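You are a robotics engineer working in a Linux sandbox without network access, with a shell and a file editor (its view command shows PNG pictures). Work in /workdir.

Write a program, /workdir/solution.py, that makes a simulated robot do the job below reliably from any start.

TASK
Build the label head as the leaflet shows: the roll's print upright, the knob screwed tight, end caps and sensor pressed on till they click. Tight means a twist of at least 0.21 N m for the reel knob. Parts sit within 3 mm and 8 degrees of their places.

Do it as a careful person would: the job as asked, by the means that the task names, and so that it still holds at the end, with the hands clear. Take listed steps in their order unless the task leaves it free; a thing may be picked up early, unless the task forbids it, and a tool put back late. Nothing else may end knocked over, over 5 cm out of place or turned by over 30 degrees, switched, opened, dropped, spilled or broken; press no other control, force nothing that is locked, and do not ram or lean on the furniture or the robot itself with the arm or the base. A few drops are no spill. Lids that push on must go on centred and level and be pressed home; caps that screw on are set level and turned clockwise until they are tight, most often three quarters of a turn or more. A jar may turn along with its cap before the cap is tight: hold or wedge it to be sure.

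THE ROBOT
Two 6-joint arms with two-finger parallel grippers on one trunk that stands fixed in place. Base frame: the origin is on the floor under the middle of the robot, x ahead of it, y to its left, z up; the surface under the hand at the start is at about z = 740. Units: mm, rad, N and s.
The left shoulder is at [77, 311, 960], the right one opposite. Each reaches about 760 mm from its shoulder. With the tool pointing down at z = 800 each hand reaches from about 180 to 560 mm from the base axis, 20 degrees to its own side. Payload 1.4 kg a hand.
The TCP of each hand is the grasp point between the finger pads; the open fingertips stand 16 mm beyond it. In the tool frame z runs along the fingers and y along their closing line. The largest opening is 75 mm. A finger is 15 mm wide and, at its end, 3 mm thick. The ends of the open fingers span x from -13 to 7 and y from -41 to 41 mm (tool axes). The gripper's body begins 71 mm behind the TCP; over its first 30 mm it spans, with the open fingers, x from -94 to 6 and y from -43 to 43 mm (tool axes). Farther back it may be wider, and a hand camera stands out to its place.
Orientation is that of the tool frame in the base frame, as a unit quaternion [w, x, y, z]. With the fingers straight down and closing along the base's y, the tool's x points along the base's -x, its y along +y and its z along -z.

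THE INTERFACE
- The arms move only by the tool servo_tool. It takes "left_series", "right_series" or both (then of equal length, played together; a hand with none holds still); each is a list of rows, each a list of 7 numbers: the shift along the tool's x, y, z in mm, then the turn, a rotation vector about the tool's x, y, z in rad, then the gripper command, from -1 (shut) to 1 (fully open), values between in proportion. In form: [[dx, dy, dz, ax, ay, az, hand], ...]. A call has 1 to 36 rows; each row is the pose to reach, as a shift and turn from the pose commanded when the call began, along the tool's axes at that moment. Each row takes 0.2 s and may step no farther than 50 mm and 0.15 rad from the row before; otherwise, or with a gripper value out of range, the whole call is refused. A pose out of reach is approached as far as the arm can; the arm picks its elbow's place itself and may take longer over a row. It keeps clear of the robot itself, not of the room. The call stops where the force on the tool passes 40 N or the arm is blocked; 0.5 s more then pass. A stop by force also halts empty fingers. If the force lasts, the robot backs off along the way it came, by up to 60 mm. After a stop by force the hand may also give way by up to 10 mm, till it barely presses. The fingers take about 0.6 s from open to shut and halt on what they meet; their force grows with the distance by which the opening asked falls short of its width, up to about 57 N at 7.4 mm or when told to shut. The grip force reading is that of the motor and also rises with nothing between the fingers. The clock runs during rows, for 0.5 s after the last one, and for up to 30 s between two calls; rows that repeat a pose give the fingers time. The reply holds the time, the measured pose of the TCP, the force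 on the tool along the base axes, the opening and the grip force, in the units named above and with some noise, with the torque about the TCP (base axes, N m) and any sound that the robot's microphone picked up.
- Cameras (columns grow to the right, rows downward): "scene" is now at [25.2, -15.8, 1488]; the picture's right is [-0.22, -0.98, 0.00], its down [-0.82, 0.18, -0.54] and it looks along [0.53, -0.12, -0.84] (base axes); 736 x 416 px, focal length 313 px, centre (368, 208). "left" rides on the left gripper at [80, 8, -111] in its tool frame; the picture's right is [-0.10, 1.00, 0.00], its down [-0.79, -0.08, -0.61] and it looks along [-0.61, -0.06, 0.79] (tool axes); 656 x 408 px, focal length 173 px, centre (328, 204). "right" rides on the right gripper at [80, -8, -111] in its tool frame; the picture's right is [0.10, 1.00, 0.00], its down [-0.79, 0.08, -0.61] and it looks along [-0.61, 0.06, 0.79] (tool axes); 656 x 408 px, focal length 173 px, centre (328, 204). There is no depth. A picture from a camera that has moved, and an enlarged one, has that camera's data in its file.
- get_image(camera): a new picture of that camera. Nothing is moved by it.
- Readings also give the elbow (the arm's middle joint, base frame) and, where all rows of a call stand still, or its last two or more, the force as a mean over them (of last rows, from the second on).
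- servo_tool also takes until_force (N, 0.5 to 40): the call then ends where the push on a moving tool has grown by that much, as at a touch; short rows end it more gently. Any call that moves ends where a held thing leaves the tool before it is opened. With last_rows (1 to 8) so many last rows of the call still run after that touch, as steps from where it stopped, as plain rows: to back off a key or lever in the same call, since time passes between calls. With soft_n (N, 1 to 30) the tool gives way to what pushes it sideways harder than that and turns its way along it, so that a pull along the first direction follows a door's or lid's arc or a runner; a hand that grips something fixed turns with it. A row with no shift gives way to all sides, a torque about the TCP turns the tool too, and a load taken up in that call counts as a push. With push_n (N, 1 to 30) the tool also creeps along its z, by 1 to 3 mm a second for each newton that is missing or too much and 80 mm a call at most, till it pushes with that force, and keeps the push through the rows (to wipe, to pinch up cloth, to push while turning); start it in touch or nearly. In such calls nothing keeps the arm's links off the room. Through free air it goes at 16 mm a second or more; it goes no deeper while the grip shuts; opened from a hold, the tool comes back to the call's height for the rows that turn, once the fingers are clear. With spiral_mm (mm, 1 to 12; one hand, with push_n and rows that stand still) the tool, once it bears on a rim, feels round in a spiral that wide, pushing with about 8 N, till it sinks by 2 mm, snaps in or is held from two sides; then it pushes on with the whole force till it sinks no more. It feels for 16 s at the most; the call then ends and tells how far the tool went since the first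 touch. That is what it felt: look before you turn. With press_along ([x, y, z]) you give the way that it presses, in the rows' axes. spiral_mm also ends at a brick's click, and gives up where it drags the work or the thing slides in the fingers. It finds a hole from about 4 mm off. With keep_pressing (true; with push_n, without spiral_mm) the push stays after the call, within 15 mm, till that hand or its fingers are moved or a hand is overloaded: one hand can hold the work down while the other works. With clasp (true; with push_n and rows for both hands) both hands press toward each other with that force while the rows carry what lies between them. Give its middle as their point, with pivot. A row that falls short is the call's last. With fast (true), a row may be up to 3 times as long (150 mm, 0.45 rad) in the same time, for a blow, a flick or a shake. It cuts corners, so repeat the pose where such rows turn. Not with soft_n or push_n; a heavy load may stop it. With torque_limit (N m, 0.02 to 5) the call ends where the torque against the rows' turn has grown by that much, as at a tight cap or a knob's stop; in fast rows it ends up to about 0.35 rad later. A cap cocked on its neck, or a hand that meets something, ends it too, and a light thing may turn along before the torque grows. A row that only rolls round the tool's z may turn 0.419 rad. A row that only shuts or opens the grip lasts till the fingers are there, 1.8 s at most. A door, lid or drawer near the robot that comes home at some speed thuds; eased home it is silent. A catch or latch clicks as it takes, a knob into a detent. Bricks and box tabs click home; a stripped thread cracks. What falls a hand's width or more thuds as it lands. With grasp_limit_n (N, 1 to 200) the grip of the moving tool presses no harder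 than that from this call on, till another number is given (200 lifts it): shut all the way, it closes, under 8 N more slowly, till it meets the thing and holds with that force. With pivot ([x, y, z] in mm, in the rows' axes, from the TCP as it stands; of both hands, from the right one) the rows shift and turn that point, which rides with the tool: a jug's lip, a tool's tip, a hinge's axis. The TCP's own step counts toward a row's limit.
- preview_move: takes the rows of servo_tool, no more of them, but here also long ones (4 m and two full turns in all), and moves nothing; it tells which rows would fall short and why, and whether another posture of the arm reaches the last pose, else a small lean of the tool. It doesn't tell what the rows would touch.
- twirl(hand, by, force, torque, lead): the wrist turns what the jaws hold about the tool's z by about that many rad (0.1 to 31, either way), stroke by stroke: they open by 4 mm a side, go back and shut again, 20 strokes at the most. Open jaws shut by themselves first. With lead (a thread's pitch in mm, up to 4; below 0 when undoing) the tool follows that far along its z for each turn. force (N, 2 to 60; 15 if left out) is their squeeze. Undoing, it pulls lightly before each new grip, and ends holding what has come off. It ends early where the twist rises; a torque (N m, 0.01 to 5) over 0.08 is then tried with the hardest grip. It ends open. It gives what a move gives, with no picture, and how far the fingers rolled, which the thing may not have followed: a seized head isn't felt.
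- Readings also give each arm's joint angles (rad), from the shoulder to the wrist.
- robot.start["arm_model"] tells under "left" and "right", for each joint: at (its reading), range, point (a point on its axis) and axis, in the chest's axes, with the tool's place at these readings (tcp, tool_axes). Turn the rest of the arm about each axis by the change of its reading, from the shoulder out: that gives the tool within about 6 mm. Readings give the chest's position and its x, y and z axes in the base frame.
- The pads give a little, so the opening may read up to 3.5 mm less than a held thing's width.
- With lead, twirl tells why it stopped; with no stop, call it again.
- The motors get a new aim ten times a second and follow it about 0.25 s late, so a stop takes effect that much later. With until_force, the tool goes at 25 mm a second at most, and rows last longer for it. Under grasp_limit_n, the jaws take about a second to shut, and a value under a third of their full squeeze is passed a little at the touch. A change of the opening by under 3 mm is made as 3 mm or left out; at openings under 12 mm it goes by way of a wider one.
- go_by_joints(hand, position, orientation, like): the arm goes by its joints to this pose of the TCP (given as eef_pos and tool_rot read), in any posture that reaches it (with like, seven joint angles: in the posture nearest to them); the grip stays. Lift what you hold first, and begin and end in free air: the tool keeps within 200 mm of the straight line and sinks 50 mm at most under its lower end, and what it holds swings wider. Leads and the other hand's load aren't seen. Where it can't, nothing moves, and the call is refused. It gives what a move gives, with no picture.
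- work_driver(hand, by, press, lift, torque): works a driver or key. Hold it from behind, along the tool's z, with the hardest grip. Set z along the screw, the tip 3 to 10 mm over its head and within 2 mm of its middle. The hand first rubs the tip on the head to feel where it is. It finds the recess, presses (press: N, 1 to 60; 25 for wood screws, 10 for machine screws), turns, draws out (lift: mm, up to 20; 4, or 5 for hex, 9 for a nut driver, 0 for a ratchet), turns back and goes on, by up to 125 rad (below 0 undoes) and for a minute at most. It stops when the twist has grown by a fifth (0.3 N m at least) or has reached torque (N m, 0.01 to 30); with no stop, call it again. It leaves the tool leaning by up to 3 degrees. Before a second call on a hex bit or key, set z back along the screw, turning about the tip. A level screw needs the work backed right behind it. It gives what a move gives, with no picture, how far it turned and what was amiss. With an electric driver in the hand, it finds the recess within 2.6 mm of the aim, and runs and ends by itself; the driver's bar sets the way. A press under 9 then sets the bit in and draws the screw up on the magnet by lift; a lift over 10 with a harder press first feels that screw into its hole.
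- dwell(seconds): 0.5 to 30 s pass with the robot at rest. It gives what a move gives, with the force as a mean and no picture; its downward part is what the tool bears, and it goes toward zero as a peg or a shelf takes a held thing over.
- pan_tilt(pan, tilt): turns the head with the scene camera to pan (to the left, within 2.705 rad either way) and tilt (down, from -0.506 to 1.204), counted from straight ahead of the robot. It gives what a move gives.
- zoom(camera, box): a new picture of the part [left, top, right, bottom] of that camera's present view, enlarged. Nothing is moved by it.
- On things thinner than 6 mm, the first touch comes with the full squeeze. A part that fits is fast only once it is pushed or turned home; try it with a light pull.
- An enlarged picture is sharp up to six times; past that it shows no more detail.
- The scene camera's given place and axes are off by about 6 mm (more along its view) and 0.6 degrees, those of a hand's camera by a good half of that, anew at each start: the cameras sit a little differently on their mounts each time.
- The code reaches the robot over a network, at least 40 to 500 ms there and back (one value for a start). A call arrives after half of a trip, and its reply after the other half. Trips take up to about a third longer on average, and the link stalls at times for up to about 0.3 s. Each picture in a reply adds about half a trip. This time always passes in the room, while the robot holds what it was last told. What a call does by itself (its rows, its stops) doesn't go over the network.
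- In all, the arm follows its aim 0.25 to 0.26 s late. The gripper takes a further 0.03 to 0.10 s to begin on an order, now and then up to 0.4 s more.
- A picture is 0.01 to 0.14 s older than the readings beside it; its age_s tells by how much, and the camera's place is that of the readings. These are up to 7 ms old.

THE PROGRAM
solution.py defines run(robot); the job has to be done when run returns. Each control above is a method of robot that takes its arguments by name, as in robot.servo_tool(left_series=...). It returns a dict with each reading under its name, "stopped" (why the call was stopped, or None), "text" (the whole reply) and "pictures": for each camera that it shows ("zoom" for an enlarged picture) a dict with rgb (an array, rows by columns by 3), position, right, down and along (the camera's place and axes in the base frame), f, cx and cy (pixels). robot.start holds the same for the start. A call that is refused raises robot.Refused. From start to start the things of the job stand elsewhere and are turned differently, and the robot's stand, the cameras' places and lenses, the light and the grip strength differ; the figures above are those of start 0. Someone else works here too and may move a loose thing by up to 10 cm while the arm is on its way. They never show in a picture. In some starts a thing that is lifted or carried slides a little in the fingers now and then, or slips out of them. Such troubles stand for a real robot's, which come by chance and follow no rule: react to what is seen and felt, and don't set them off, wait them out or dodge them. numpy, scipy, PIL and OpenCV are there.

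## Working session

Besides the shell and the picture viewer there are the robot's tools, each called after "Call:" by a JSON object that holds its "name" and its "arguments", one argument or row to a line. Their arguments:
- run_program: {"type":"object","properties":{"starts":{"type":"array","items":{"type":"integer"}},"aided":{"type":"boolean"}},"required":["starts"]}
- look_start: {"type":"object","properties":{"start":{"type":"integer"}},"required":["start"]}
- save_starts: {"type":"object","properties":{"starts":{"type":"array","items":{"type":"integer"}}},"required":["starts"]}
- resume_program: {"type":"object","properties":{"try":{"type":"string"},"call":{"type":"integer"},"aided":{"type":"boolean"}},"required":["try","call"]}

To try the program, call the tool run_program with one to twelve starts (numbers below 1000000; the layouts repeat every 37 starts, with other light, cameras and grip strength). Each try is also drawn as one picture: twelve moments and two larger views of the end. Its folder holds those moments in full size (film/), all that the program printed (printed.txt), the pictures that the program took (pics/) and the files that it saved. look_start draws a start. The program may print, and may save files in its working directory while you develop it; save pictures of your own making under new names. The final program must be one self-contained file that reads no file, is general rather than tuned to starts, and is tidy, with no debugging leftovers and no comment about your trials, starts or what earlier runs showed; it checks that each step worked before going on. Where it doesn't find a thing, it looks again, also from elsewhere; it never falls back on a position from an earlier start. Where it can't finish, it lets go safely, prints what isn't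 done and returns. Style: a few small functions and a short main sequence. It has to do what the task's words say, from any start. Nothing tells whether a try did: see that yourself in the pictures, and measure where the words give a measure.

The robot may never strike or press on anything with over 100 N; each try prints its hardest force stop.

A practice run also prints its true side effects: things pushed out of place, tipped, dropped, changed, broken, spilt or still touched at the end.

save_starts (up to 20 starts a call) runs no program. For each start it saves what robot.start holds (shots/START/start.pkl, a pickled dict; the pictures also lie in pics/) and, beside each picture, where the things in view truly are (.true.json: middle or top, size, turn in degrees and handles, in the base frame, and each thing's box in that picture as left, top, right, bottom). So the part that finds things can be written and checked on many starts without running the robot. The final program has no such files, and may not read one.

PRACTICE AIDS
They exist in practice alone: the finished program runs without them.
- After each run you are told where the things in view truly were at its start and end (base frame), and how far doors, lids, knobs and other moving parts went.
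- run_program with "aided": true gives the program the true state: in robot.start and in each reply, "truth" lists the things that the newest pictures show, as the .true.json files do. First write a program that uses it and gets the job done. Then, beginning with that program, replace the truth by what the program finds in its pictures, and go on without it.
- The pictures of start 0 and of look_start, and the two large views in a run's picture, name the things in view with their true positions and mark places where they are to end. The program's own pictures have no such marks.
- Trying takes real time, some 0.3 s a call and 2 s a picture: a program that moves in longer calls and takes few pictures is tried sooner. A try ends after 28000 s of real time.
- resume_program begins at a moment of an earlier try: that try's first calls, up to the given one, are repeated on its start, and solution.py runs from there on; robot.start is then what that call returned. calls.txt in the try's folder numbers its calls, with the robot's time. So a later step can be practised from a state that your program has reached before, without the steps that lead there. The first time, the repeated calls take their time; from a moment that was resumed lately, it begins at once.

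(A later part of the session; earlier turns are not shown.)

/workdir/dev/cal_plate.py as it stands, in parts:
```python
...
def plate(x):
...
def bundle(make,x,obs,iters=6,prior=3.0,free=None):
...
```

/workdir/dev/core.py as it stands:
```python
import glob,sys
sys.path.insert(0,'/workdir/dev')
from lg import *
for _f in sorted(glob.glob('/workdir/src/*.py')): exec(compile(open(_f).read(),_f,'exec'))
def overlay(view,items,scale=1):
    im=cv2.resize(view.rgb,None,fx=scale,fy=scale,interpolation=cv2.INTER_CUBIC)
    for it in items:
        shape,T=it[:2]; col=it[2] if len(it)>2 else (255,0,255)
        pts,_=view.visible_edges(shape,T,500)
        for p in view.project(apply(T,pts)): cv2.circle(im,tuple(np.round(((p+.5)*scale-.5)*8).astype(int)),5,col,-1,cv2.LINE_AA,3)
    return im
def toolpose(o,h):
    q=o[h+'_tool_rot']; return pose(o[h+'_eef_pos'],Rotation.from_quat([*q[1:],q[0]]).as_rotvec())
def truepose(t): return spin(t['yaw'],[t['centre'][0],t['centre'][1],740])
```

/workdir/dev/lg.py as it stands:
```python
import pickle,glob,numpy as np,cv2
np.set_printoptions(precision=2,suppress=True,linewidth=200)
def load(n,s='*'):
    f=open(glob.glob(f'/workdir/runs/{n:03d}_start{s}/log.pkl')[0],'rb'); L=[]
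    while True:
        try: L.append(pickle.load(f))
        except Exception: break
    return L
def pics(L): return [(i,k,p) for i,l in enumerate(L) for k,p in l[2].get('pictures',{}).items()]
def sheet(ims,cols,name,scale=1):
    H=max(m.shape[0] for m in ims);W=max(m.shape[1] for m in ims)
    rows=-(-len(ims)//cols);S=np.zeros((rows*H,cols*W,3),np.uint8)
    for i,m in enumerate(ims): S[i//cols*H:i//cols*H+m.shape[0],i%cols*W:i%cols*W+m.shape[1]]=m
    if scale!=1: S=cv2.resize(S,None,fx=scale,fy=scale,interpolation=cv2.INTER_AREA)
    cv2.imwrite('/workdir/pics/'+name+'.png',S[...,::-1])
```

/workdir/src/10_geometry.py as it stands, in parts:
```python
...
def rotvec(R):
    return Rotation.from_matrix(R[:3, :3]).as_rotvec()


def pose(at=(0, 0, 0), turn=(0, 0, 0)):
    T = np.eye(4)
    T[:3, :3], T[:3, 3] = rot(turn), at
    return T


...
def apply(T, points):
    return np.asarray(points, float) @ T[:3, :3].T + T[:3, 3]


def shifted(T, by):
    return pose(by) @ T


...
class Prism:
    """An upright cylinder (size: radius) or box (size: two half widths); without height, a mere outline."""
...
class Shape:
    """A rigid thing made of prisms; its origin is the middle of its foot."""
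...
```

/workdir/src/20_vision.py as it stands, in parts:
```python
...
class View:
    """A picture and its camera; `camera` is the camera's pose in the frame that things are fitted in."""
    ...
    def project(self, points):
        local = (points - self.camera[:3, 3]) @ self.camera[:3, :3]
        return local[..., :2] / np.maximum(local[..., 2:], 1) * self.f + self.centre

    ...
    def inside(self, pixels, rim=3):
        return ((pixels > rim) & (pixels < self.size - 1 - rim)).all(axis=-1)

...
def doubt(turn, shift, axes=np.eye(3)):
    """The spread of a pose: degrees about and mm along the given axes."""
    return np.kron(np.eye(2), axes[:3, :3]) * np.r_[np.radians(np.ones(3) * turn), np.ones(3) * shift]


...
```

Call:
{"name": "run_program", "arguments": {
  "starts": [9,5,8,18],
  "aided": true
}}

```text
start 9: the program ran to its end; ended at 188 s after 135 calls; force stops 0; side effects: none; picture: runs/006_start9/film.png
truly, at the start (base frame, mm): label head plate middle [430.0, 0.0, 786.0], turned -90.0 degrees; reel hub middle [239.0, 229.0, 762.0], turned -61.0 degrees; narrow label roll middle [514.0, 344.0, 760.0], turned 61.0 degrees; reel disc middle [586.0, 94.0, 747.0], turned -7.0 degrees; guide roller middle [297.0, 102.0, 761.0], turned 111.0 degrees; guide roller middle [484.0, 256.0, 761.0], turned 53.0 degrees; drive roller middle [341.0, -391.0, 761.0], turned 163.0 degrees; card core middle [314.0, -270.0, 761.0], turned 27.0 degrees; peel block middle [283.0, -325.0, 761.0], turned -20.0 degrees; reel knob middle [336.0, 301.0, 748.0], turned 94.0 degrees; end cap middle [629.0, -19.0, 747.0], turned 104.0 degrees; end cap middle [374.0, -476.0, 747.0], turned 83.0 degrees; gap sensor middle [410.0, -213.0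, 749.0], turned -29.0 degrees
truly, at the end (base frame, mm): label head plate middle [430.0, 0.0, 786.0], turned -90.0 degrees; reel hub middle [239.0, 229.0, 762.0], turned -61.0 degrees; narrow label roll middle [514.0, 344.0, 760.0], turned 61.0 degrees; reel disc middle [586.0, 94.0, 747.0], turned -7.0 degrees; guide roller middle [297.0, 102.0, 761.0], turned 111.0 degrees; guide roller middle [484.0, 256.0, 761.0], turned 53.0 degrees; drive roller middle [341.0, -391.0, 761.0], turned 163.0 degrees; card core middle [314.0, -270.0, 761.0], turned 27.0 degrees; peel block middle [283.0, -325.0, 761.0], turned -20.0 degrees; reel knob middle [336.0, 301.0, 748.0], turned 94.0 degrees; end cap middle [629.0, -19.0, 747.0], turned 104.0 degrees; end cap middle [374.0, -476.0, 747.0], turned 83.0 degrees; gap sensor middle [410.0, -213.0, 749.0], turned -29.0 degrees

start 5: the program ran to its end; ended at 182 s after 135 calls; force stops 0; side effects: none; picture: runs/006_start5/film.png
truly, at the start (base frame, mm): label head plate middle [417.0, -19.0, 786.0], turned -89.0 degrees; reel hub middle [483.0, 379.0, 762.0], turned -174.0 degrees; narrow label roll middle [261.0, -8.0, 760.0], turned 75.0 degrees; reel disc middle [270.0, 162.0, 747.0], turned 81.0 degrees; guide roller middle [432.0, 214.0, 761.0], turned 12.0 degrees; guide roller middle [265.0, 84.0, 761.0], turned -113.0 degrees; drive roller middle [532.0, -304.0, 761.0], turned 162.0 degrees; card core middle [347.0, -205.0, 761.0], turned 166.0 degrees; peel block middle [540.0, -14.0, 761.0], turned -14.0 degrees; reel knob middle [297.0, 287.0, 748.0], turned -120.0 degrees; end cap middle [309.0, -125.0, 747.0], turned -59.0 degrees; end cap middle [368.0, -432.0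, 747.0], turned 39.0 degrees; gap sensor middle [466.0, -262.0, 749.0], turned -2.0 degrees
truly, at the end (base frame, mm): label head plate middle [417.0, -19.0, 786.0], turned -89.0 degrees; reel hub middle [483.0, 379.0, 762.0], turned -174.0 degrees; narrow label roll middle [261.0, -8.0, 760.0], turned 75.0 degrees; reel disc middle [270.0, 162.0, 747.0], turned 81.0 degrees; guide roller middle [432.0, 214.0, 761.0], turned 12.0 degrees; guide roller middle [265.0, 84.0, 761.0], turned -113.0 degrees; drive roller middle [532.0, -304.0, 761.0], turned 162.0 degrees; card core middle [347.0, -205.0, 761.0], turned 166.0 degrees; peel block middle [540.0, -14.0, 761.0], turned -14.0 degrees; reel knob middle [297.0, 287.0, 748.0], turned -120.0 degrees; end cap middle [309.0, -125.0, 747.0], turned -59.0 degrees; end cap middle [368.0, -432.0, 747.0], turned 39.0 degrees; gap sensor middle [466.0, -262.0, 749.0], turned -2.0 degrees

start 8: the program ran to its end; ended at 226 s after 135 calls; force stops 0; side effects: none; picture: runs/006_start8/film.png
truly, at the start (base frame, mm): label head plate middle [372.0, -82.0, 786.0], turned 88.0 degrees; reel hub middle [292.0, 156.0, 762.0], turned 35.0 degrees; narrow label roll middle [473.0, 252.0, 760.0], turned -178.0 degrees; reel disc middle [532.0, -12.0, 747.0], turned 96.0 degrees; guide roller middle [260.0, -168.0, 761.0], turned -60.0 degrees; guide roller middle [475.0, 153.0, 761.0], turned -4.0 degrees; drive roller middle [552.0, -397.0, 761.0], turned -74.0 degrees; card core middle [459.0, -401.0, 761.0], turned 10.0 degrees; peel block middle [219.0, -407.0, 761.0], turned 134.0 degrees; reel knob middle [498.0, 91.0, 748.0], turned 117.0 degrees; end cap middle [537.0, -182.0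, 747.0], turned 179.0 degrees; end cap middle [221.0, -335.0, 747.0], turned 154.0 degrees; gap sensor middle [276.0, -301.0, 749.0], turned -14.0 degrees
truly, at the end (base frame, mm): label head plate middle [372.0, -82.0, 786.0], turned 88.0 degrees; reel hub middle [292.0, 156.0, 762.0], turned 35.0 degrees; narrow label roll middle [473.0, 252.0, 760.0], turned -178.0 degrees; reel disc middle [532.0, -12.0, 747.0], turned 96.0 degrees; guide roller middle [260.0, -168.0, 761.0], turned -60.0 degrees; guide roller middle [475.0, 153.0, 761.0], turned -4.0 degrees; drive roller middle [552.0, -397.0, 761.0], turned -74.0 degrees; card core middle [459.0, -401.0, 761.0], turned 10.0 degrees; peel block middle [219.0, -407.0, 761.0], turned 134.0 degrees; reel knob middle [498.0, 91.0, 748.0], turned 117.0 degrees; end cap middle [537.0, -182.0, 747.0], turned 179.0 degrees; end cap middle [221.0, -335.0, 747.0], turned 154.0 degrees; gap sensor middle [276.0, -301.0, 749.0], turned -14.0 degrees

start 18: the program ran to its end; ended at 182 s after 135 calls; force stops 0; side effects: none; picture: runs/006_start18/film.png
truly, at the start (base frame, mm): label head plate middle [480.0, -50.0, 786.0], turned -90.0 degrees; reel hub middle [643.0, 49.0, 762.0], turned 110.0 degrees; narrow label roll middle [367.0, 302.0, 760.0], turned 59.0 degrees; reel disc middle [479.0, 365.0, 747.0], turned 21.0 degrees; guide roller middle [656.0, -55.0, 761.0], turned 78.0 degrees; guide roller middle [555.0, 227.0, 761.0], turned 21.0 degrees; drive roller middle [383.0, -242.0, 761.0], turned -17.0 degrees; card core middle [303.0, -449.0, 761.0], turned -163.0 degrees; peel block middle [320.0, -63.0, 761.0], turned 165.0 degrees; reel knob middle [398.0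, 163.0, 748.0], turned 146.0 degrees; end cap middle [343.0, -155.0, 747.0], turned -56.0 degrees; end cap middle [464.0, -230.0, 747.0], turned -140.0 degrees; gap sensor middle [618.0, -200.0, 749.0], turned 67.0 degrees
truly, at the end (base frame, mm): label head plate middle [480.0, -50.0, 786.0], turned -90.0 degrees; reel hub middle [643.0, 49.0, 762.0], turned 110.0 degrees; narrow label roll middle [367.0, 302.0, 760.0], turned 59.0 degrees; reel disc middle [479.0, 365.0, 747.0], turned 21.0 degrees; guide roller middle [656.0, -55.0, 761.0], turned 78.0 degrees; guide roller middle [555.0, 227.0, 761.0], turned 21.0 degrees; drive roller middle [383.0, -242.0, 761.0], turned -17.0 degrees; card core middle [303.0, -449.0, 761.0], turned -163.0 degrees; peel block middle [320.0, -63.0, 761.0], turned 165.0 degrees; reel knob middle [398.0, 163.0, 748.0], turned 146.0 degrees; end cap middle [343.0, -155.0, 747.0], turned -56.0 degrees; end cap middle [464.0, -230.0, 747.0], turned -140.0 degrees; gap sensor middle [618.0, -200.0, 749.0], turned 67.0 degrees
```

```bash
cd /workdir; ls -la --time-style=full-iso runs/006*/log.pkl runs/006*/solution.py; df -h /workdir | tail -1
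```

```text
-rw-r--r-- 1 agent agent 49811172 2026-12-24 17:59:46.690764532 +0000 runs/006_start18/log.pkl
-rw-r--r-- 1 agent agent     4397 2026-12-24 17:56:16.961241381 +0000 runs/006_start18/solution.py
-rw-r--r-- 1 agent agent 49811742 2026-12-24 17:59:39.430138685 +0000 runs/006_start5/log.pkl
-rw-r--r-- 1 agent agent     4397 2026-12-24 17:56:17.201487999 +0000 runs/006_start5/solution.py
-rw-r--r-- 1 agent agent 49810421 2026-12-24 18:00:07.339749211 +0000 runs/006_start8/log.pkl
-rw-r--r-- 1 agent agent     4397 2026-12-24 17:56:16.756498636 +0000 runs/006_start8/solution.py
-rw-r--r-- 1 agent agent 49808615 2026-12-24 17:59:46.261359092 +0000 runs/006_start9/log.pkl
-rw-r--r-- 1 agent agent     4397 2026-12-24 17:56:16.544972541 +0000 runs/006_start9/solution.py
/dev/vda        252G  1.9G   80G   3% /
```

```bash
cd /workdir/dev; cat > cal_kin.py <<'EOF'
from cal_plate import *
import cal_plate as cp
x=np.array([10.56,-90.81,20.04,87.55,-11.81,40.44,63.87,-30.09,-45.69,45.72,25.2,47.87,107.35,36.25,47.72,101.1,-45.66,31.87,30.53,-45.67,20.39,12.34,17.3,17.65,9.64,2.58,12.25,8.38,12.27,18.16,12.39,3.87,3.02,5.04])
S=plate(x); out={}
for s in (9,5,8,18):
    L=load(6,s); t=[t for t in L[0][2]['truth'] if 'plate' in t['name']][0]; T0=shifted(truepose(t),[0,0,4])
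    for i,k,p in pics(L)[5:]:
        v=View(p); T,q=fit([v],S,T0,doubt(2.5,6),pivot=v.camera[:3,3])
        T,q=fit([v],S,T,doubt(2.5,6),pivot=v.camera[:3,3],rough=False)
        o=L[i][2] if k+'_eef_pos' in L[i][2] else L[i-1][2]
        out.setdefault((s,k),[]).append(dict(q=o[k+'_joint angles'],tool=toolpose(o,k),cam=v.camera,plate=T,true=T0,score=q,prev=[l[2] for l in L[:i-1] if k+'_eef_pos' in l[2]][-1][k+'_joint angles']))
    print(s,[[round(d['score'],1) for d in out[s,k]] for k in ('left','right')])
print(L[i][2].keys(), L[i][2]['text'][:200])
pickle.dump(out,open('kin.pkl','wb'))
EOF
time python3 cal_kin.py | sed 's/np.float64//g'
cat > cal_kin2.py <<'EOF'
from core import *
from scipy.optimize import least_squares
D=pickle.load(open('kin.pkl','rb'))
DOWN=pose(turn=[0,np.pi,0])
def axes(h,q):
    sg=1 if h=='left' else -1
    a=[-sg*q[0],q[1],q[3]-np.pi/2,q[4]-np.pi/2,sg*(q[5]-np.pi/2),sg*q[6]]
    return np.array(a)
def fk(h,a,frames=False):
    T=pose([60,300 if h=='left' else -300,960]); F=[]
    for off,ax,ang in zip([(0,0,0),(20,0,0),(0,0,264),(245,0,60),(0,0,-74),(0,0,0)],[2,1,1,1,0,2],a):
        T=T@pose(off,np.eye(3)[ax]*ang); F.append((T[:3,3],T[:3,ax]))
    T=T@pose([-44,0,-166.3])@DOWN
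    return (T,F) if frames else T
def grav(h,a):
    T,F=fk(h,a,True); ms=[(1.2,(F[1][0]+F[2][0])/2,1),(1.0,(F[2][0]+F[3][0])/2,2),(.45,F[3][0],3),(.4,F[4][0],4),(.7,apply(T,[-40,0,-100]),5)]
    return np.array([sum(np.cross(c-F[j][0],[0,0,-9.81e-3*m])@F[j][1] for m,c,k in ms if k>=j) for j in range(6)])
def vec(T): return np.r_[np.degrees(rotvec(T)),T[:3,3]]
if __name__=='__main__':
  for (s,h),ds in D.items():
    ds=[d for d in ds if d['score']>.75]
    A=[axes(h,d['q']) for d in ds]; G=[grav(h,a) for a in A]
    mount=inv(ds[0]['tool'])@ds[0]['cam']
    def res(x,mode):
        r=[]
        for d,a,g in zip(ds,A,G):
            da=x[:6]*.01+(x[18:24]*g*.01 if mode>0 else 0)+(x[24:30]*np.tanh(g/.03)*.01 if mode>1 else 0)
            tool=fk(h,a+da)@inv(fk(h,a))@d['tool']
            cam=tool@inv(d['tool'])@d['cam']@pose(x[6:9],x[9:12]*.01)
            meas=d['true']@pose([x[12],x[13],x[14]],x[15:18]*.01)@inv(d['plate'])@d['cam']
            E=inv(tool)@meas@inv(cam)@tool
            r.append(vec(E)*[3,3,3,1,1,1])
        return np.r_[np.ravel(r),x/np.r_[[5]*6,[4]*3,[1]*3,.5,.5,1,.01,.01,.5,[5]*12]]
    for mode in (0,1,2):
        r=least_squares(res,np.zeros(30),args=(mode,),loss='soft_l1',f_scale=2); e=r.fun[:-30].reshape(-1,6)/[3,3,3,1,1,1]
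        print(s,h[0],mode,len(ds),'rms',e.std(0),'off',(r.x[:6]*.573).round(1),'cam',r.x[6:9].round(1),'z',r.x[14].round(1), *(['k',r.x[18:24].round(1),'b',(r.x[24:]*.573).round(1)] if mode==2 else []))
EOF
time python3 cal_kin2.py
```

```text
9 [[(0.9), (0.9), (0.9), (0.9), (0.9), (0.8), (0.9), (0.9), (0.9), (0.9), (0.9), (0.9), (0.9), (0.8), (0.8), (0.8), (0.9), (0.9), (0.9), (0.9), (0.9), (0.9), (0.9), (0.9), (1.0), (0.8), (0.8), (0.9)], [(0.9), (0.8), (1.0), (0.9), (0.9), (0.9), (0.9), (0.9), (0.9), (0.9), (0.8), (0.8), (0.9), (0.9), (0.9), (0.9), (0.8), (0.9), (0.9), (0.9), (0.8), (0.9), (0.9), (0.9), (1.0), (0.9), (0.9), (0.9)]]
5 [[(0.9), (0.9), (0.9), (0.9), (0.9), (0.8), (0.8), (0.8), (0.9), (0.9), (0.9), (0.9), (0.9), (0.8), (0.8), (0.8), (0.8), (0.8), (0.9), (0.9), (0.8), (0.9), (0.9), (0.9), (0.9), (0.8), (0.8), (0.9)], [(0.8), (0.8), (1.0), (0.9), (0.9), (0.9), (0.9), (0.9), (0.9), (0.8), (0.8), (0.8), (0.8), (0.8), (0.8), (0.8), (0.8), (0.9), (0.8), (0.8), (0.8), (0.8), (0.8), (0.8), (0.9), (0.7), (0.8), (0.9)]]
8 [[(0.9), (0.9), (0.9), (0.9), (0.9), (0.8), (0.9), (0.9), (1.0), (0.9), (0.9), (0.9), (0.8), (0.8), (0.8), (0.8), (0.9), (0.8), (0.9), (0.9), (0.9), (0.9), (0.8), (0.8), (0.9), (0.9), (0.9), (0.8)], [(0.9), (0.9), (0.8), (0.9), (0.9), (0.9), (0.9), (0.9), (0.9), (0.9), (0.9), (0.8), (0.9), (0.9), (0.9), (0.9), (0.9), (0.9), (0.9), (0.9), (0.9), (0.9), (0.9), (0.9), (0.9), (0.9), (0.9), (0.9)]]
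18 [[(0.9), (0.9), (0.9), (0.8), (0.9), (0.9), (0.9), (0.9), (0.9), (0.8), (0.9), (0.9), (0.9), (0.9), (0.9), (0.9), (0.8), (0.9), (0.9), (0.9), (0.9), (0.8), (0.8), (0.8), (0.9), (0.9), (0.9), (0.9)], [(0.8), (0.8), (0.8), (0.9), (0.9), (0.9), (0.9), (0.9), (0.8), (0.9), (0.9), (0.9), (1.0), (0.9), (0.9), (0.9), (0.9), (0.9), (0.8), (0.8), (0.9), (0.9), (0.9), (0.9), (0.9), (0.9), (0.9), (0.8)]]
dict_keys(['stopped', 'text', 'taken', 'truth', 'pictures']) taken
9 l 0 28 rms [0.22 0.18 0.14 0.94 0.77 1.29] off [ 0.3 -1.1  1.7 -2.  -1.7  0.1] cam [-2.3  3.1  2.8] z -0.0
9 l 1 28 rms [0.2  0.19 0.14 0.89 0.72 1.27] off [ 0.3 -1.5  0.3 -1.9 -1.7  0.1] cam [-2.4  3.2  3.1] z -0.0
9 l 2 28 rms [0.23 0.15 0.14 0.86 0.66 1.29] off [ 0.3 -0.7  0.1 -1.3 -1.6  0.2] cam [-2.3  2.9  3.7] z -0.0 k [-0.   0.   0.5 -0.6 -0.5 -0. ] b [-0.  -0.7  0.1 -0.5  0.3 -0.1]
9 r 0 28 rms [0.21 0.2  0.17 0.87 0.7  1.06] off [ 1.3  0.   0.6 -1.9 -2.5  0.6] cam [-3.2  1.2 -8.8] z -0.5
9 r 1 28 rms [0.15 0.23 0.18 0.82 0.84 0.87] off [ 1.5 -1.8  2.6 -1.4 -2.5  0.6] cam [-3.1 -1.5 -6.6] z 0.1
9 r 2 28 rms [0.16 0.23 0.18 0.82 0.84 0.87] off [ 1.5 -0.9  1.4 -1.2 -2.5  0.6] cam [-3.1 -1.6 -6.4] z 0.1 k [ 0.   0.2 -0.7  1.4  2.5 -0. ] b [-0.  -0.9  1.4 -0.2  0.1 -0.1]
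5 l 0 28 rms [0.19 0.14 0.18 0.88 0.79 1.17] off [-0.6  0.4 -0.   2.4  2.3 -4.4] cam [ 1.2  3.3 -0.3] z 0.4
5 l 1 28 rms [0.18 0.19 0.18 1.04 0.99 1.05] off [-0.4  2.5 -0.7  2.3  2.4 -4.4] cam [ 1.6  4.8 -1.6] z -0.4
5 l 2 28 rms [0.2  0.19 0.17 0.98 1.   1.06] off [-0.4  1.2 -0.4  1.1  2.4 -4.4] cam [ 1.7  4.6 -1.3] z -0.4 k [ 0.  -0.2  0.  -0.4 -0.5  0. ] b [ 0.   1.2 -0.4  1.3  0.1  0.3]
5 r 0 27 rms [0.23 0.21 0.16 0.84 0.91 0.81] off [-0.2  0.6  0.1  1.9 -0.7  3. ] cam [-0.5  2.8 -2.8] z 0.4
5 r 1 27 rms [0.26 0.21 0.16 0.92 1.13 0.71] off [-0.4  1.7 -0.5  1.9 -0.7  3.1] cam [-0.5  3.4 -3. ] z -0.0
5 r 2 27 rms [0.27 0.21 0.16 0.92 1.13 0.71] off [-0.4  0.9 -0.3  1.9 -0.7  3.1] cam [-0.5  3.5 -3. ] z -0.1 k [-0.  -0.1  0.1 -0.   0.1 -0. ] b [ 0.   0.9 -0.3 -0.   0.1 -0. ]
8 l 0 28 rms [0.16 0.2  0.17 0.78 0.78 1.53] off [ 0.4  0.5 -0.   0.8  0.4 -5.8] cam [-2.5  0.8 -4.8] z -0.0
8 l 1 28 rms [0.15 0.24 0.17 0.9  0.87 1.41] off [ 0.4  2.2 -1.8  0.6  0.5 -5.8] cam [-2.1  2.4 -6.4] z -0.8
8 l 2 28 rms [0.15 0.24 0.17 0.9  0.87 1.41] off [ 0.4  1.1 -1.1  0.6  0.5 -5.8] cam [-2.1  2.5 -6.5] z -0.8 k [ 0.  -0.2  0.6 -1.4 -0.9  0. ] b [-0.   1.1 -1.1  0.  -0.   0.1]
8 r 0 28 rms [0.2  0.23 0.11 0.61 0.69 0.55] off [ 1.7  0.3  0.2 -1.3 -3.1  1.6] cam [-0.2  3.7 -3.5] z -0.5
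8 r 1 28 rms [0.2  0.23 0.11 0.6  0.7  0.51] off [ 1.7  0.1  1.3 -1.3 -3.   1.6] cam [-0.1  3.7 -3.7] z -0.1
8 r 2 28 rms [0.19 0.23 0.1  0.58 0.68 0.51] off [ 1.7  0.   0.8 -1.3 -3.   1.6] cam [-0.1  3.8 -3.9] z -0.1 k [ 0.   0.  -0.4  0.1 -0.5 -0. ] b [-0.   0.   0.8 -0.  -0.1 -0.1]
18 l 0 28 rms [0.19 0.14 0.17 1.   1.02 1.57] off [-0.2 -0.3  0.5 -2.5  0.4 -1.5] cam [ 2.7  1.9 -6.5] z -0.1
18 l 1 28 rms [0.25 0.17 0.18 0.87 1.24 1.18] off [-0.4 -2.8  7.5 -2.2  0.4 -1.4] cam [ 2.5 -2.1 -3.5] z 0.7
18 l 2 28 rms [0.24 0.17 0.18 0.86 1.25 1.18] off [-0.4 -1.4  4.  -1.   0.4 -1.4] cam [ 2.6 -2.2 -3.2] z 0.7 k [ 0.   0.3 -2.4  3.9  2.1  0. ] b [ 0.  -1.4  4.  -1.1  0.2  0.1]
18 r 0 28 rms [0.59 0.47 0.25 2.44 2.18 3.49] off [ 0.5 -0.8  1.3 -3.3  0.2  2.8] cam [-1.4  0.5 -5.6] z -0.0
18 r 1 28 rms [0.6  0.5  0.26 2.36 2.14 3.55] off [ 0.6 -1.5 -0.8 -3.2  0.2  2.8] cam [-1.4  0.5 -5.3] z -0.0
18 r 2 28 rms [0.6  0.5  0.26 2.36 2.13 3.56] off [ 0.6 -0.8 -0.4 -3.   0.2  2.7] cam [-1.4  0.4 -5.1] z -0.0 k [ 0.   0.1  0.9 -1.1  0.8  0. ] b [-0.  -0.8 -0.4 -0.2  0.2  0.8]
real	1m3.338s
user	1m1.634s
sys	0m1.143s

real	1m6.289s
user	1m5.970s
sys	0m0.091s
```

```bash
cd /workdir/dev; cat > cal_plate2.py <<'EOF'
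from cal_plate import *
import cal_kin2 as ck
nm='A B th foot sh gh dh ch ph ka kb kh ki kj col rs rg rd rc rcp rp rpp hd g1x g1y g2x g2y dx dy cx cy py kx ky'.split()
x0=np.array([138.5,74.2,14.5,4,90.6,67.2,51.3,51.2,35.5,20.2,12.2,21.1,17.5,9.5,2.55,12.1,8.3,12.1,18,12.25,3.85,3,5, -11.7,40,-29.8,-45.2,45.2,24.9,106.2,35.9,-45.2,30.2,-45.2])
def plate2(x):
    g=dict(zip(nm,x)); g.update(sx=-90,sy=20,px=100); th=g['th']; c=th+g['col']
    P=[Prism((g['A'],g['B']),g['foot'],th)]
    for k,rc,r,h in (('s',g['rs'],g['rp'],g['sh']),('g1',g['rg'],g['rp'],g['gh']),('g2',g['rg'],g['rp'],g['gh']),('d',g['rd'],(g['hd'],g['hd']),g['dh']),('c',g['rc'],g['rcp'],g['ch'])):
        at=(g[k+'x'],g[k+'y']); P+=[Prism(rc,th,c,at),Prism(r,c,h,at)]
    P+=[Prism(g['rpp'],th,g['ph'],(g['px']+d,g['py'])) for d in (-16,16)]
    at=(g['kx'],g['ky'])
    P+=[Prism((g['ka'],g['kb']),th,g['kh'],at),Prism((g['ki'],g['kj']),g['kh'],None,at)]
    return Shape(*P)
if __name__=='__main__':
    obs=[]; S=plate2(x0)
    for s in (9,5):
        L=load(5,s); P=pics(L); t=[t for t in L[0][2]['truth'] if 'plate' in t['name']][0]
        for j,(i,k,p) in enumerate(P):
            if (k=='zoom' and j==4) or (len(P)-20<=j<len(P)-8):
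                v=View(p)
                if k=='zoom' and j!=4: T,q=fit([v],S,T,doubt(.3,1),pivot=v.camera[:3,3])
                else: T,q=fit([v],S,truepose(t),doubt(2.5 if j!=4 else .6,6),pivot=v.camera[:3,3])
                if k=='zoom': obs.append([v,T,doubt(2,5)])
    x,q=bundle(plate2,x0,obs,8); print(q); print(dict(zip(nm,x.round(2).tolist())))
    S=plate2(x); sheet([overlay(obs[j][0],[(S,obs[j][1])],2)[200:700,200:1100] for j in (0,2,4,5)],2,'a')
    D=ck.D
    for k,ds in list(D.items())[:4]:
        for j in (5,13,21):
            E=[inv(d['tool'])@d['true']@inv(d['plate'])@d['cam']@inv(d['cam'])@d['tool'] for d in ds[j:j+3]]
            print(k,ck.vec(inv(E[0])@E[1]),ck.vec(inv(E[0])@E[2]))
EOF
python3 cal_plate2.py
```

```text
[0.96 0.96 0.96 0.94 0.94 0.96 0.86 0.96 0.95 0.96 0.93 0.93 0.93 0.92]
{'A': 139.01, 'B': 74.03, 'th': 14.48, 'foot': 4.0, 'sh': 89.19, 'gh': 66.79, 'dh': 51.76, 'ch': 51.6, 'ph': 35.95, 'ka': 20.21, 'kb': 12.21, 'kh': 21.57, 'ki': 17.47, 'kj': 9.56, 'col': 3.43, 'rs': 11.85, 'rg': 7.95, 'rd': 11.89, 'rc': 17.83, 'rcp': 12.34, 'rp': 3.92, 'rpp': 2.96, 'hd': 5.0, 'g1x': -11.93, 'g1y': 40.08, 'g2x': -30.02, 'g2y': -44.98, 'dx': 45.07, 'dy': 25.07, 'cx': 106.12, 'cy': 36.07, 'py': -45.02, 'kx': 30.03, 'ky': -45.0}
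(9, 'left') [-0.03 -0.17 -0.2  -0.25  1.79  0.53] [ 0.01 -0.03 -0.01  0.08  0.04  0.03]
(9, 'left') [-0.01 -0.02 -0.04 -0.01 -0.02 -0.15] [-0.03  0.04  0.15  1.38 -0.84 -0.43]
(9, 'left') [-0.21  0.02 -0.25 -1.63  1.25  0.15] [ 0.02 -0.08 -0.05 -0.1   0.33  0.15]
(9, 'right') [-0.01  0.18  0.02 -0.34 -0.16  0.66] [ 0.1   0.01  0.04  0.5  -0.33 -0.05]
(9, 'right') [ 0.    0.02 -0.1  -0.04 -0.09  0.23] [-0.07 -0.    0.05 -0.15 -0.62 -0.03]
(9, 'right') [ 0.12  0.08 -0.03  0.09  0.79  0.63] [ 0.05  0.05 -0.07  0.18  0.72  0.03]
(5, 'left') [-0.01  0.04 -0.22 -0.2   1.72  0.78] [-0.05  0.08 -0.   -0.41 -0.34 -0.3 ]
(5, 'left') [ 0.05 -0.16  0.03  0.37  0.42  0.61] [ 0.13 -0.21  0.36  1.1  -0.71  0.3 ]
(5, 'left') [-0.13  0.02 -0.28 -1.23  0.97  0.71] [ 0.   -0.12 -0.05 -0.08 -0.31 -0.2 ]
(5, 'right') [ 0.03 -0.   -0.    0.25 -0.09  0.19] [ 0.11  0.02 -0.01  0.17  0.07 -0.12]
(5, 'right') [ 0.03 -0.06 -0.    0.29  0.02  0.04] [ 0.01 -0.01  0.16 -0.64 -0.92  0.08]
(5, 'right') [0.09 0.14 0.02 0.2  0.01 0.49] [ 0.07 -0.03  0.06  0.5   0.31  0.41]
```

View /workdir/pics/a.png

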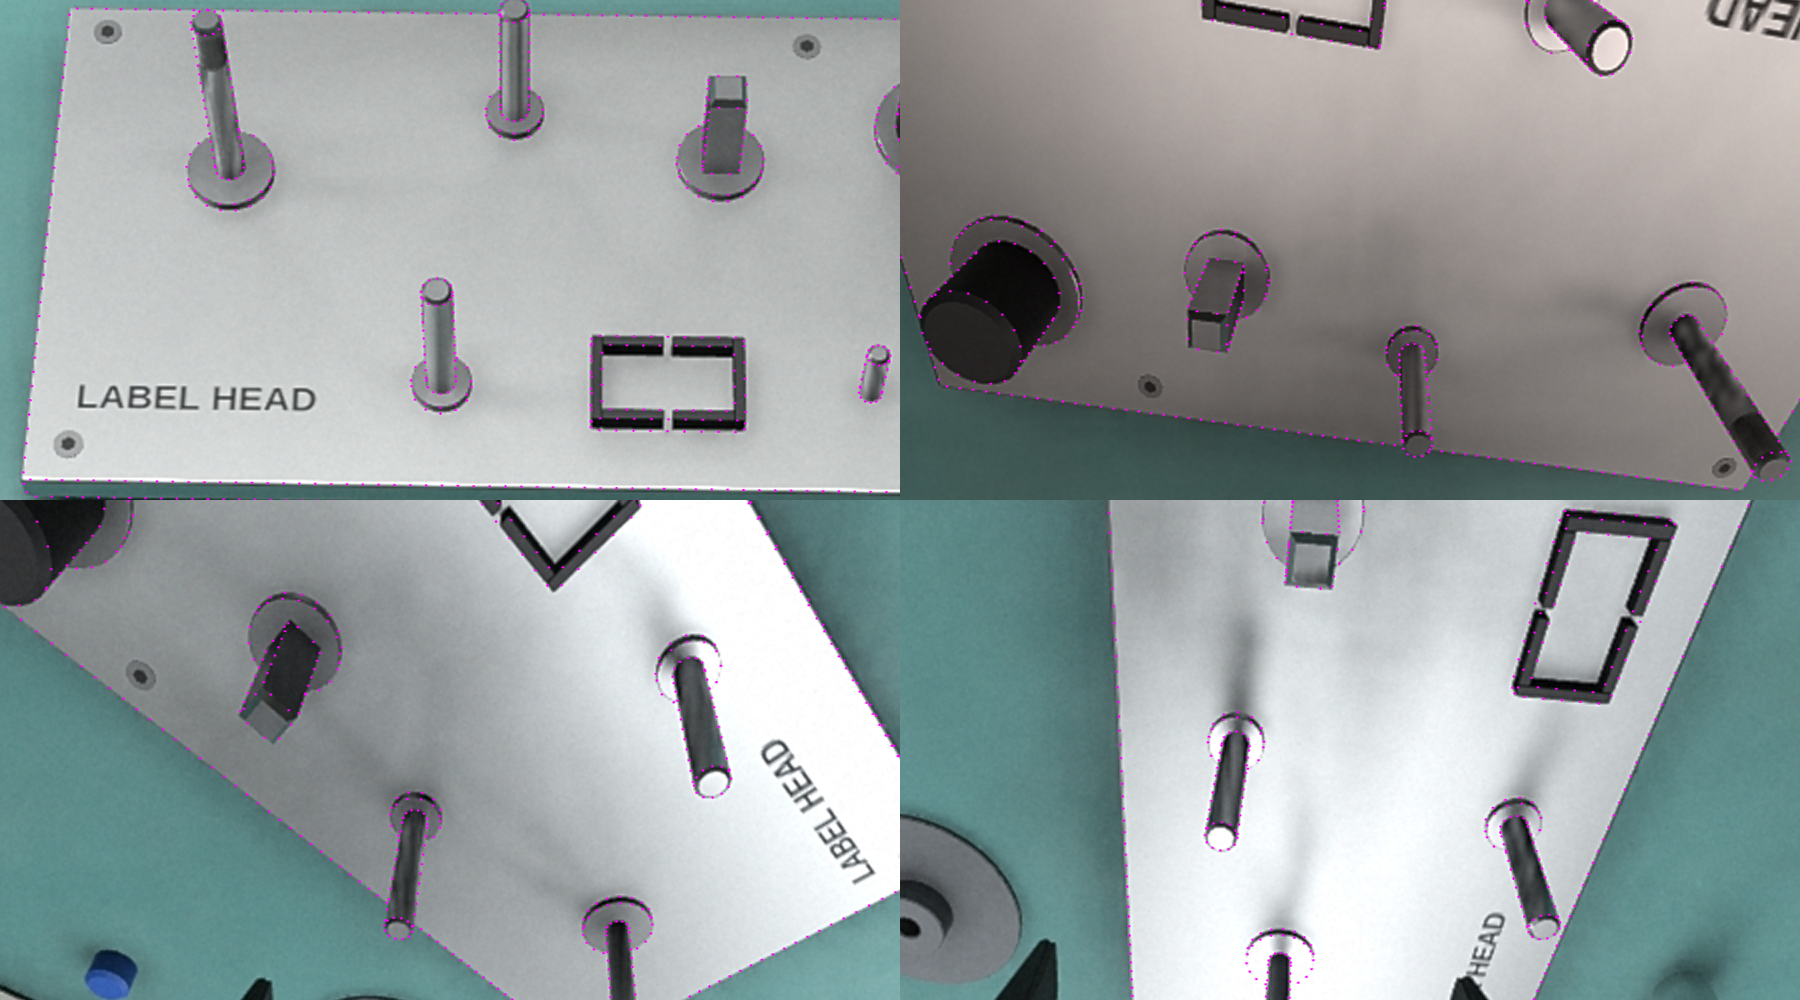

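```bash
cd /workdir/dev; cat > cal_parts.py <<'EOF'
from cal_plate2 import *
P_=Prism
M={
'reel hub':([37.5,3,12.5,43,4.6,11.5],lambda x:Shape(P_(x[0],0,x[1]),P_(x[2],x[1],x[3]),P_(x[4],44),P_(x[5],44))),
'narrow label roll':([29,40,13.5,15.5],lambda x:Shape(P_(x[0],0,x[1]),P_(x[2],x[1]),P_(x[3],x[1]))),
'reel disc':([37.5,3,12.5,15,4.6],lambda x:Shape(P_(x[0],0,x[1]),P_(x[2],x[1],x[3]),P_(x[4],x[3]))),
'guide roller':([10,42,4.6],lambda x:Shape(P_(x[0],0,x[1]),P_(x[2],x[1]))),
'drive roller':([16,42,5.6],lambda x:Shape(P_(x[0],0,x[1]),P_((x[2],x[2]),x[1]))),
'card core':([16.5,42,13.5],lambda x:Shape(P_(x[0],0,x[1]),P_(x[2],x[1]))),
'peel block':([26,9,42,3.6,16],lambda x:Shape(P_((x[0],x[1]),0,x[2]),P_(x[3],x[2],None,(x[4],0)),P_(x[3],x[2],None,(-x[4],0)))),
'reel knob':([15.5,5,17,4.2,10],lambda x:Shape(P_(x[4],0,x[1]),P_(x[0],x[1],x[2]),P_(x[3],x[2]))),
'end cap':([9,12,7,14],lambda x:Shape(P_(x[0],0,x[1]),P_(x[2],x[3]))),
'gap sensor':([17,9,16,46],lambda x:Shape(P_((x[0],x[1]),0,x[2]),P_((x[0],x[1]),x[2],x[3]))),
}
xp=np.array([139,74,14.3,4,89.5,67,52,52,36,20.2,12.2,21.5,17.5,9.5,3.2,12,8,12,18,12.4,4,3,5,-12,40,-30,-45,45,25,106,36,-45,30,-45]); SP=plate2(xp)
obs={}
for s in (9,5):
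    L=load(5,s); P=pics(L); th={(t['name'],tuple(t['centre'])):t for t in L[0][2]['truth']+L[3][2]['truth']}; th=list(th.values())
    v=View(P[4][2]); T0=truepose(th[0]); T,q=fit([v],SP,T0,doubt(.6,6),pivot=v.camera[:3,3]); fix=T0@inv(T); print('scene fix',ck.vec(inv(v.camera)@fix@v.camera))
    hand=[j for j in range(17,len(P)-20) if P[j][1]=='zoom']
    for n,t in enumerate(th[1:]):
        x,mk=M[t['name']]; S=mk(np.array(x,float)); T0=truepose(t)
        if t['tilt']: 
            cands=[T0@pose([0,0,9],[sg*np.pi/2,0,0])@pose([0,0,-24]) for sg in (1,-1)]
        else: cands=[T0]
        v=View(P[5+n][2]); v.camera=fix@v.camera
        T,q=max([fit([v],S,c,doubt([.01,.01,3],[3,3,.3])) for c in cands],key=lambda a:a[1]); T0=T
        obs.setdefault(t['name'],[]).append([v,T,doubt([.01,.01,3],[3,3,.02])])
        if t['tilt']: print(t, T.round(2))
        best=None
        for j in hand:
            v=View(P[j][2]); px=v.project(T0[:3,3])
            if v.inside(px) and norm(T0[:2,3]-np.array(L[P[j][0]-2][2].get(P[j-1][1]+'_eef_pos'))[:2])<15:
                T,q=fit([v],S,T0,doubt(2.5,5),pivot=v.camera[:3,3]); T,q=fit([v],S,T,doubt(2,4),rough=False); obs[t['name']].append([v,T,doubt(2,4)])
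ims=[]
for k,o in obs.items():
    x,q=bundle(M[k][1],np.array(M[k][0],float),o,6,prior=1.0); print(k,x,q)
    for j in (0,1):
        im=overlay(o[j][0],[(M[k][1](x),o[j][1])]); c=o[j][0].project(apply(o[j][1],[0,0,12])).astype(int); c=np.clip(c,160,o[j][0].size-160); ims.append(im[c[1]-160:c[1]+160,c[0]-160:c[0]+160])
sheet(ims,5,'a')
EOF
python3 cal_parts.py
```

```text
scene fix [-0.43 -0.12  0.13 -2.15  3.54  4.2 ]
{'name': 'gap sensor', 'centre': [410.0, -213.0, 749.0], 'size': [34.0, 18.0, 48.0], 'yaw': -29.0, 'tilt': 90, 'foot_top_z': [740.0, 758.0]} [[   0.88   -0.     -0.48  421.63]
 [  -0.48    0.     -0.88 -191.43]
 [   0.      1.     -0.    748.98]
 [   0.      0.      0.      1.  ]]
scene fix [-0.53 -0.52 -0.67 -6.62 -0.66 -1.42]
{'name': 'gap sensor', 'centre': [466.0, -262.0, 749.0], 'size': [34.0, 18.0, 48.0], 'yaw': -2.0, 'tilt': 90, 'foot_top_z': [740.0, 758.0]} [[   1.     -0.     -0.04  466.23]
 [  -0.04    0.     -1.   -238.26]
 [   0.      1.      0.    748.97]
 [   0.      0.      0.      1.  ]]
reel hub [37.57  3.18 12.37 42.97  4.38 11.36] [0.86 0.82 0.81 0.89]
narrow label roll [28.86 40.19 12.99 15.71] [0.78 0.85 0.82 0.26]
reel disc [37.42  2.82 12.63 14.55  4.49] [0.76 0.88 0.78]
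guide roller [10.03 40.76  4.54] [0.81 0.92 0.78 0.91 0.78 0.82 0.77]
drive roller [15.94 40.    5.34] [0.9  0.91 0.93 0.85]
card core [16.45 41.29 12.98] [0.97 0.98 0.97 1.  ]
peel block [25.86  8.88 41.53  3.58 15.93] [0.97 0.96 0.85 0.94]
reel knob [15.54  5.   15.89  4.31 10.  ] [0.73 0.77 0.69 0.74]
end cap [ 8.93 11.89  7.01 14.14] [0.89 0.9  0.92 0.99 1.   0.89 0.97]
gap sensor [16.7   8.69 16.06 47.13] [0.89 0.9 ]
```

View /workdir/pics/a.png

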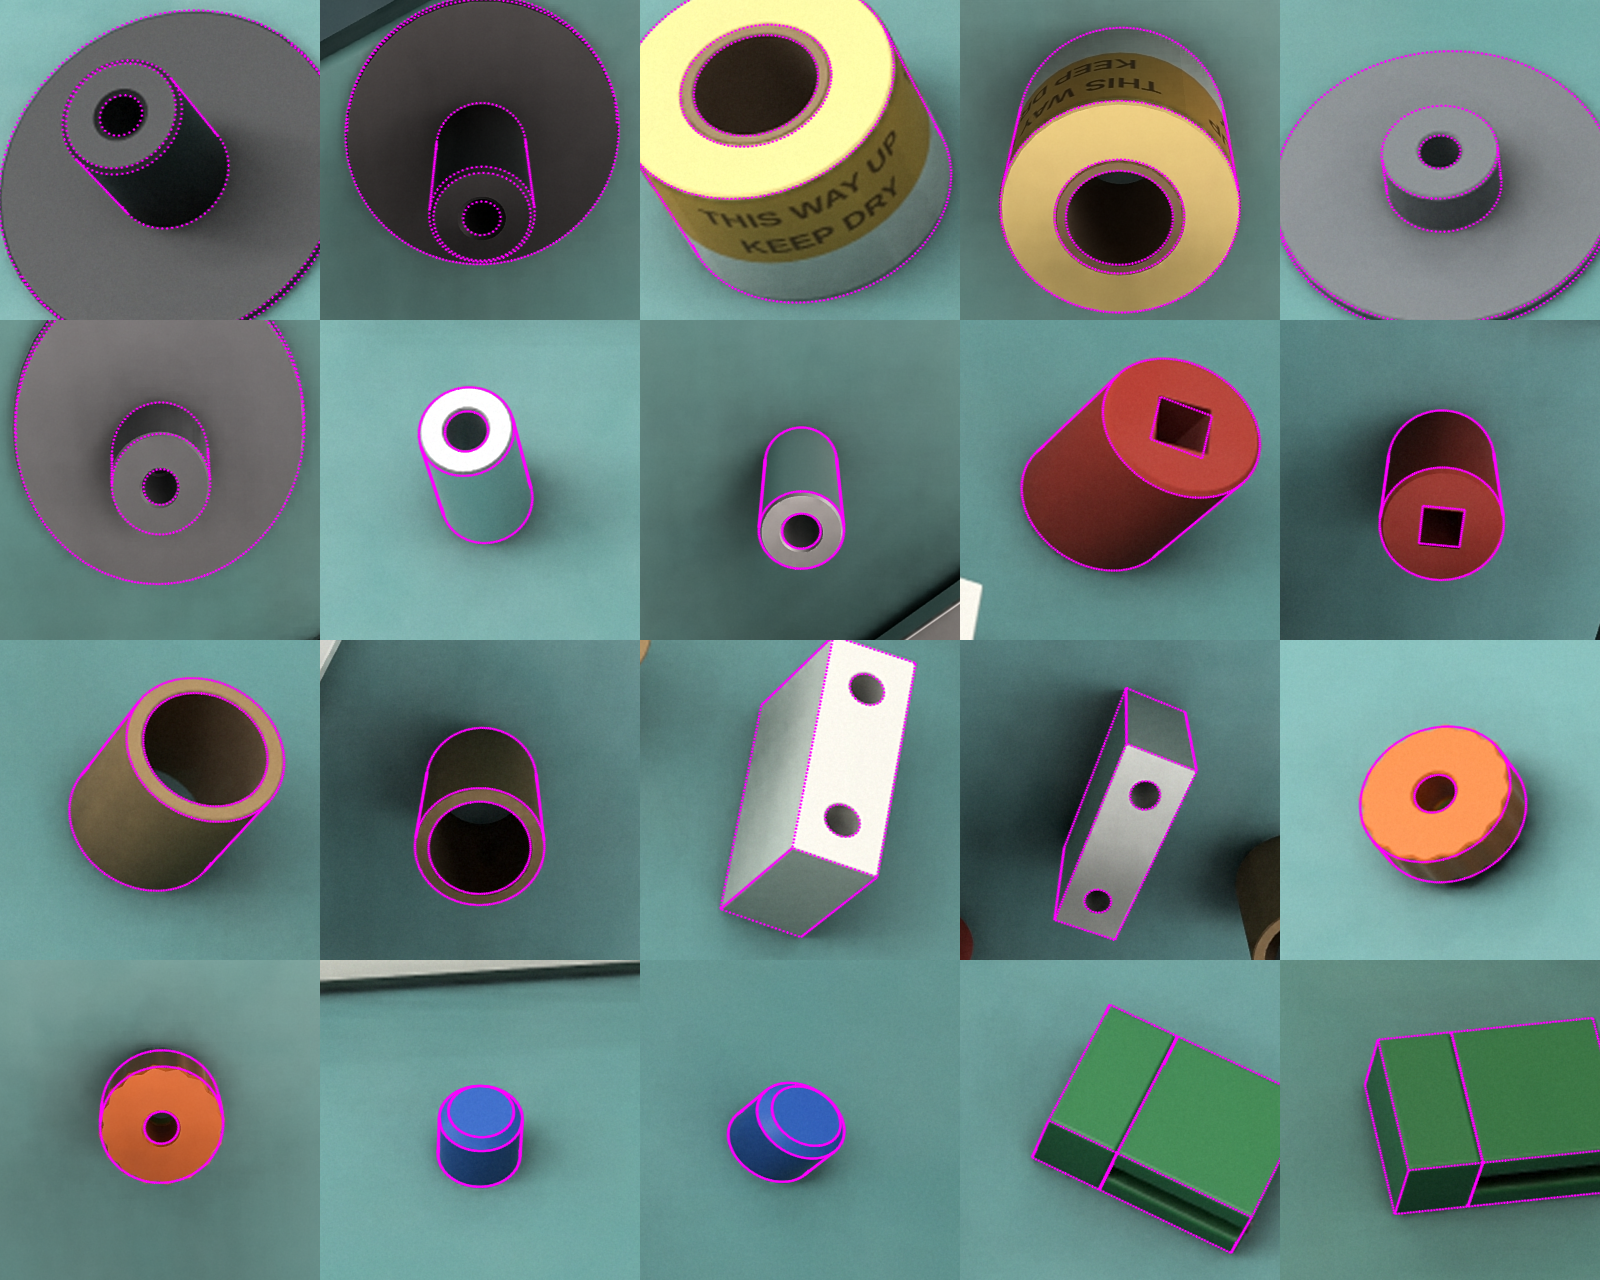

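```bash
cd /workdir/dev; cat > colstat.py <<'EOF'
from core import *
import json
tops={'reel hub':(25,3),'narrow label roll':(22,40),'reel disc':(25,3),'guide roller':(7.2,42),'drive roller':(11,42),'card core':(16,20),'peel block':(4,42),'reel knob':(10,17),'end cap':(3,14),'gap sensor':(8,18),'label head plate':(60,14)}
res={}; tab=[]
for s in range(20):
    d=pickle.load(open(f'/workdir/shots/{s}/start.pkl','rb'))
    for c in ('scene','left','right'):
        v=View(d['pictures'][c]); T=json.load(open(f'/workdir/shots/{s}/pics/000_{c}.true.json'))['things']
        T=[t for t in T if 'box' in t and t['name'] in tops]
        U=[t for t in T if 'plate' not in t['name'] and 'hub' not in t['name']]
        if len(U)<5: continue
        from scipy.optimize import least_squares
        X=np.array([t['centre'] for t in U]); uv=np.array([[(t['box'][0]+t['box'][2])/2,(t['box'][1]+t['box'][3])/2] for t in U])-.5; c0=v.camera.copy()
        def f(x): v.camera=c0@pose(x[3:],x[:3]); return np.r_[(v.project(X)-uv).ravel(),x[3:]/15]
        f(least_squares(f,np.zeros(6),loss='soft_l1').x)
        g=np.array([[x,y,740] for x in range(250,700,10) for y in range(-450,450,10)]); px=v.project(g); px=px[v.inside(px)].round().astype(int)
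        L=np.log(v.rgb.astype(float)+8); smp=L[px[:,1],px[:,0]]; smp=smp[(smp[:,1]-smp[:,0]>.15)&(smp[:,1]>4)]; t0=np.median(smp,0); tab.append(np.r_[np.exp(t0)-8,t0[0]-t0[1],t0[2]-t0[1]])
        F=lambda z:np.c_[(z-t0)[:,0]-(z-t0)[:,1],(z-t0)[:,2]-(z-t0)[:,1],(z-t0)[:,1]]
        res.setdefault('table',[]).extend(F(smp)[::50])
        for t in T:
            r,h=tops[t['name']]; a=np.linspace(0,6.28,12); p=np.c_[t['centre'][0]+r*np.cos(a),t['centre'][1]+r*np.sin(a),740+h+0*a]
            if 'core' in t['name']: e=v.camera[:2,3]-t['centre'][:2]; p=np.array([[*(t['centre'][:2]+e/norm(e)*16),755]])
            px=v.project(p); px=px[v.inside(px)].round().astype(int)
            if len(px) and (t['box'][2]-t['box'][0])>=7: res.setdefault(t['name'],[]).append(np.median(F(L[px[:,1],px[:,0]]),0))
print(np.percentile(tab,[0,10,50,90,100],axis=0))
for k,a in res.items():
    a=np.array(a); print(f'{k:20s}',len(a),*np.percentile(a,[3,12,50,88,97],axis=0).T)
EOF
python3 colstat.py
```

```text
[[ 72.   108.   104.    -0.41  -0.08]
 [ 86.7  121.8  116.    -0.38  -0.06]
 [101.   147.5  141.    -0.34  -0.02]
 [117.1  161.8  164.    -0.29   0.  ]
 [132.   192.   190.    -0.27   0.03]]
table                3419 [-0.06 -0.03  0.01  0.05  0.11] [-0.02 -0.01  0.    0.01  0.03] [-0.58 -0.22  0.    0.14  0.2 ]
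label head plate     60 [0.23 0.3  0.33 0.34 0.35] [-0.    0.01  0.01  0.02  0.02] [-0.97 -0.52  0.02  0.16  0.21]
reel hub             58 [0.26 0.3  0.33 0.35 0.36] [0.01 0.01 0.02 0.03 0.03] [-1.21 -0.88 -0.67 -0.48 -0.36]
narrow label roll    58 [0.26 0.33 0.38 0.43 0.46] [-0.41 -0.39 -0.35 -0.22  0.01] [-1.29  0.32  0.38  0.44  0.53]
reel disc            55 [0.26 0.29 0.31 0.33 0.34] [0.02 0.03 0.04 0.04 0.05] [-1.1  -0.23 -0.13 -0.06  0.01]
guide roller         96 [0.23 0.26 0.29 0.34 0.35] [-0.    0.    0.01  0.03  0.04] [-0.26  0.14  0.36  0.5   0.57]
drive roller         55 [0.31 0.86 1.14 1.21 1.26] [-0.13 -0.12 -0.1  -0.06  0.  ] [-1.14 -0.92 -0.79 -0.64 -0.56]
card core            52 [0.25 0.31 0.44 0.5  0.52] [-0.34 -0.32 -0.29 -0.25 -0.1 ] [-1.61 -1.28 -0.88 -0.61 -0.55]
peel block           52 [0.26 0.32 0.34 0.37 0.38] [-0.03 -0.03 -0.02 -0.01  0.  ] [-0.56  0.23  0.36  0.48  0.51]
reel knob            54 [0.58 0.7  0.84 0.9  0.97] [-0.6  -0.53 -0.4  -0.25 -0.21] [-0.34 -0.19 -0.09  0.02  0.06]
end cap              70 [-0.22 -0.2  -0.12 -0.01  0.08] [0.36 0.43 0.54 0.6  0.62] [-0.63 -0.56 -0.43 -0.3  -0.22]
gap sensor           43 [-0.41 -0.41 -0.33 -0.17  0.11] [-0.48 -0.47 -0.42 -0.33 -0.09] [-0.8  -0.37 -0.24 -0.17 -0.09]
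```

```bash
cd /workdir/dev; python3 - <<'EOF'
from core import *
L=load(6,9); P=pics(L)
v=View(P[3][2]); sheet([v.rgb,P[1][2]['rgb']],2,'a')
print(v.camera.round(2))
EOF
```

```text
[[  -0.     -0.84    0.54   26.9 ]
 [  -1.      0.     -0.     -0.1 ]
 [   0.     -0.54   -0.84 1487.9 ]
 [   0.      0.      0.      1.  ]]
```

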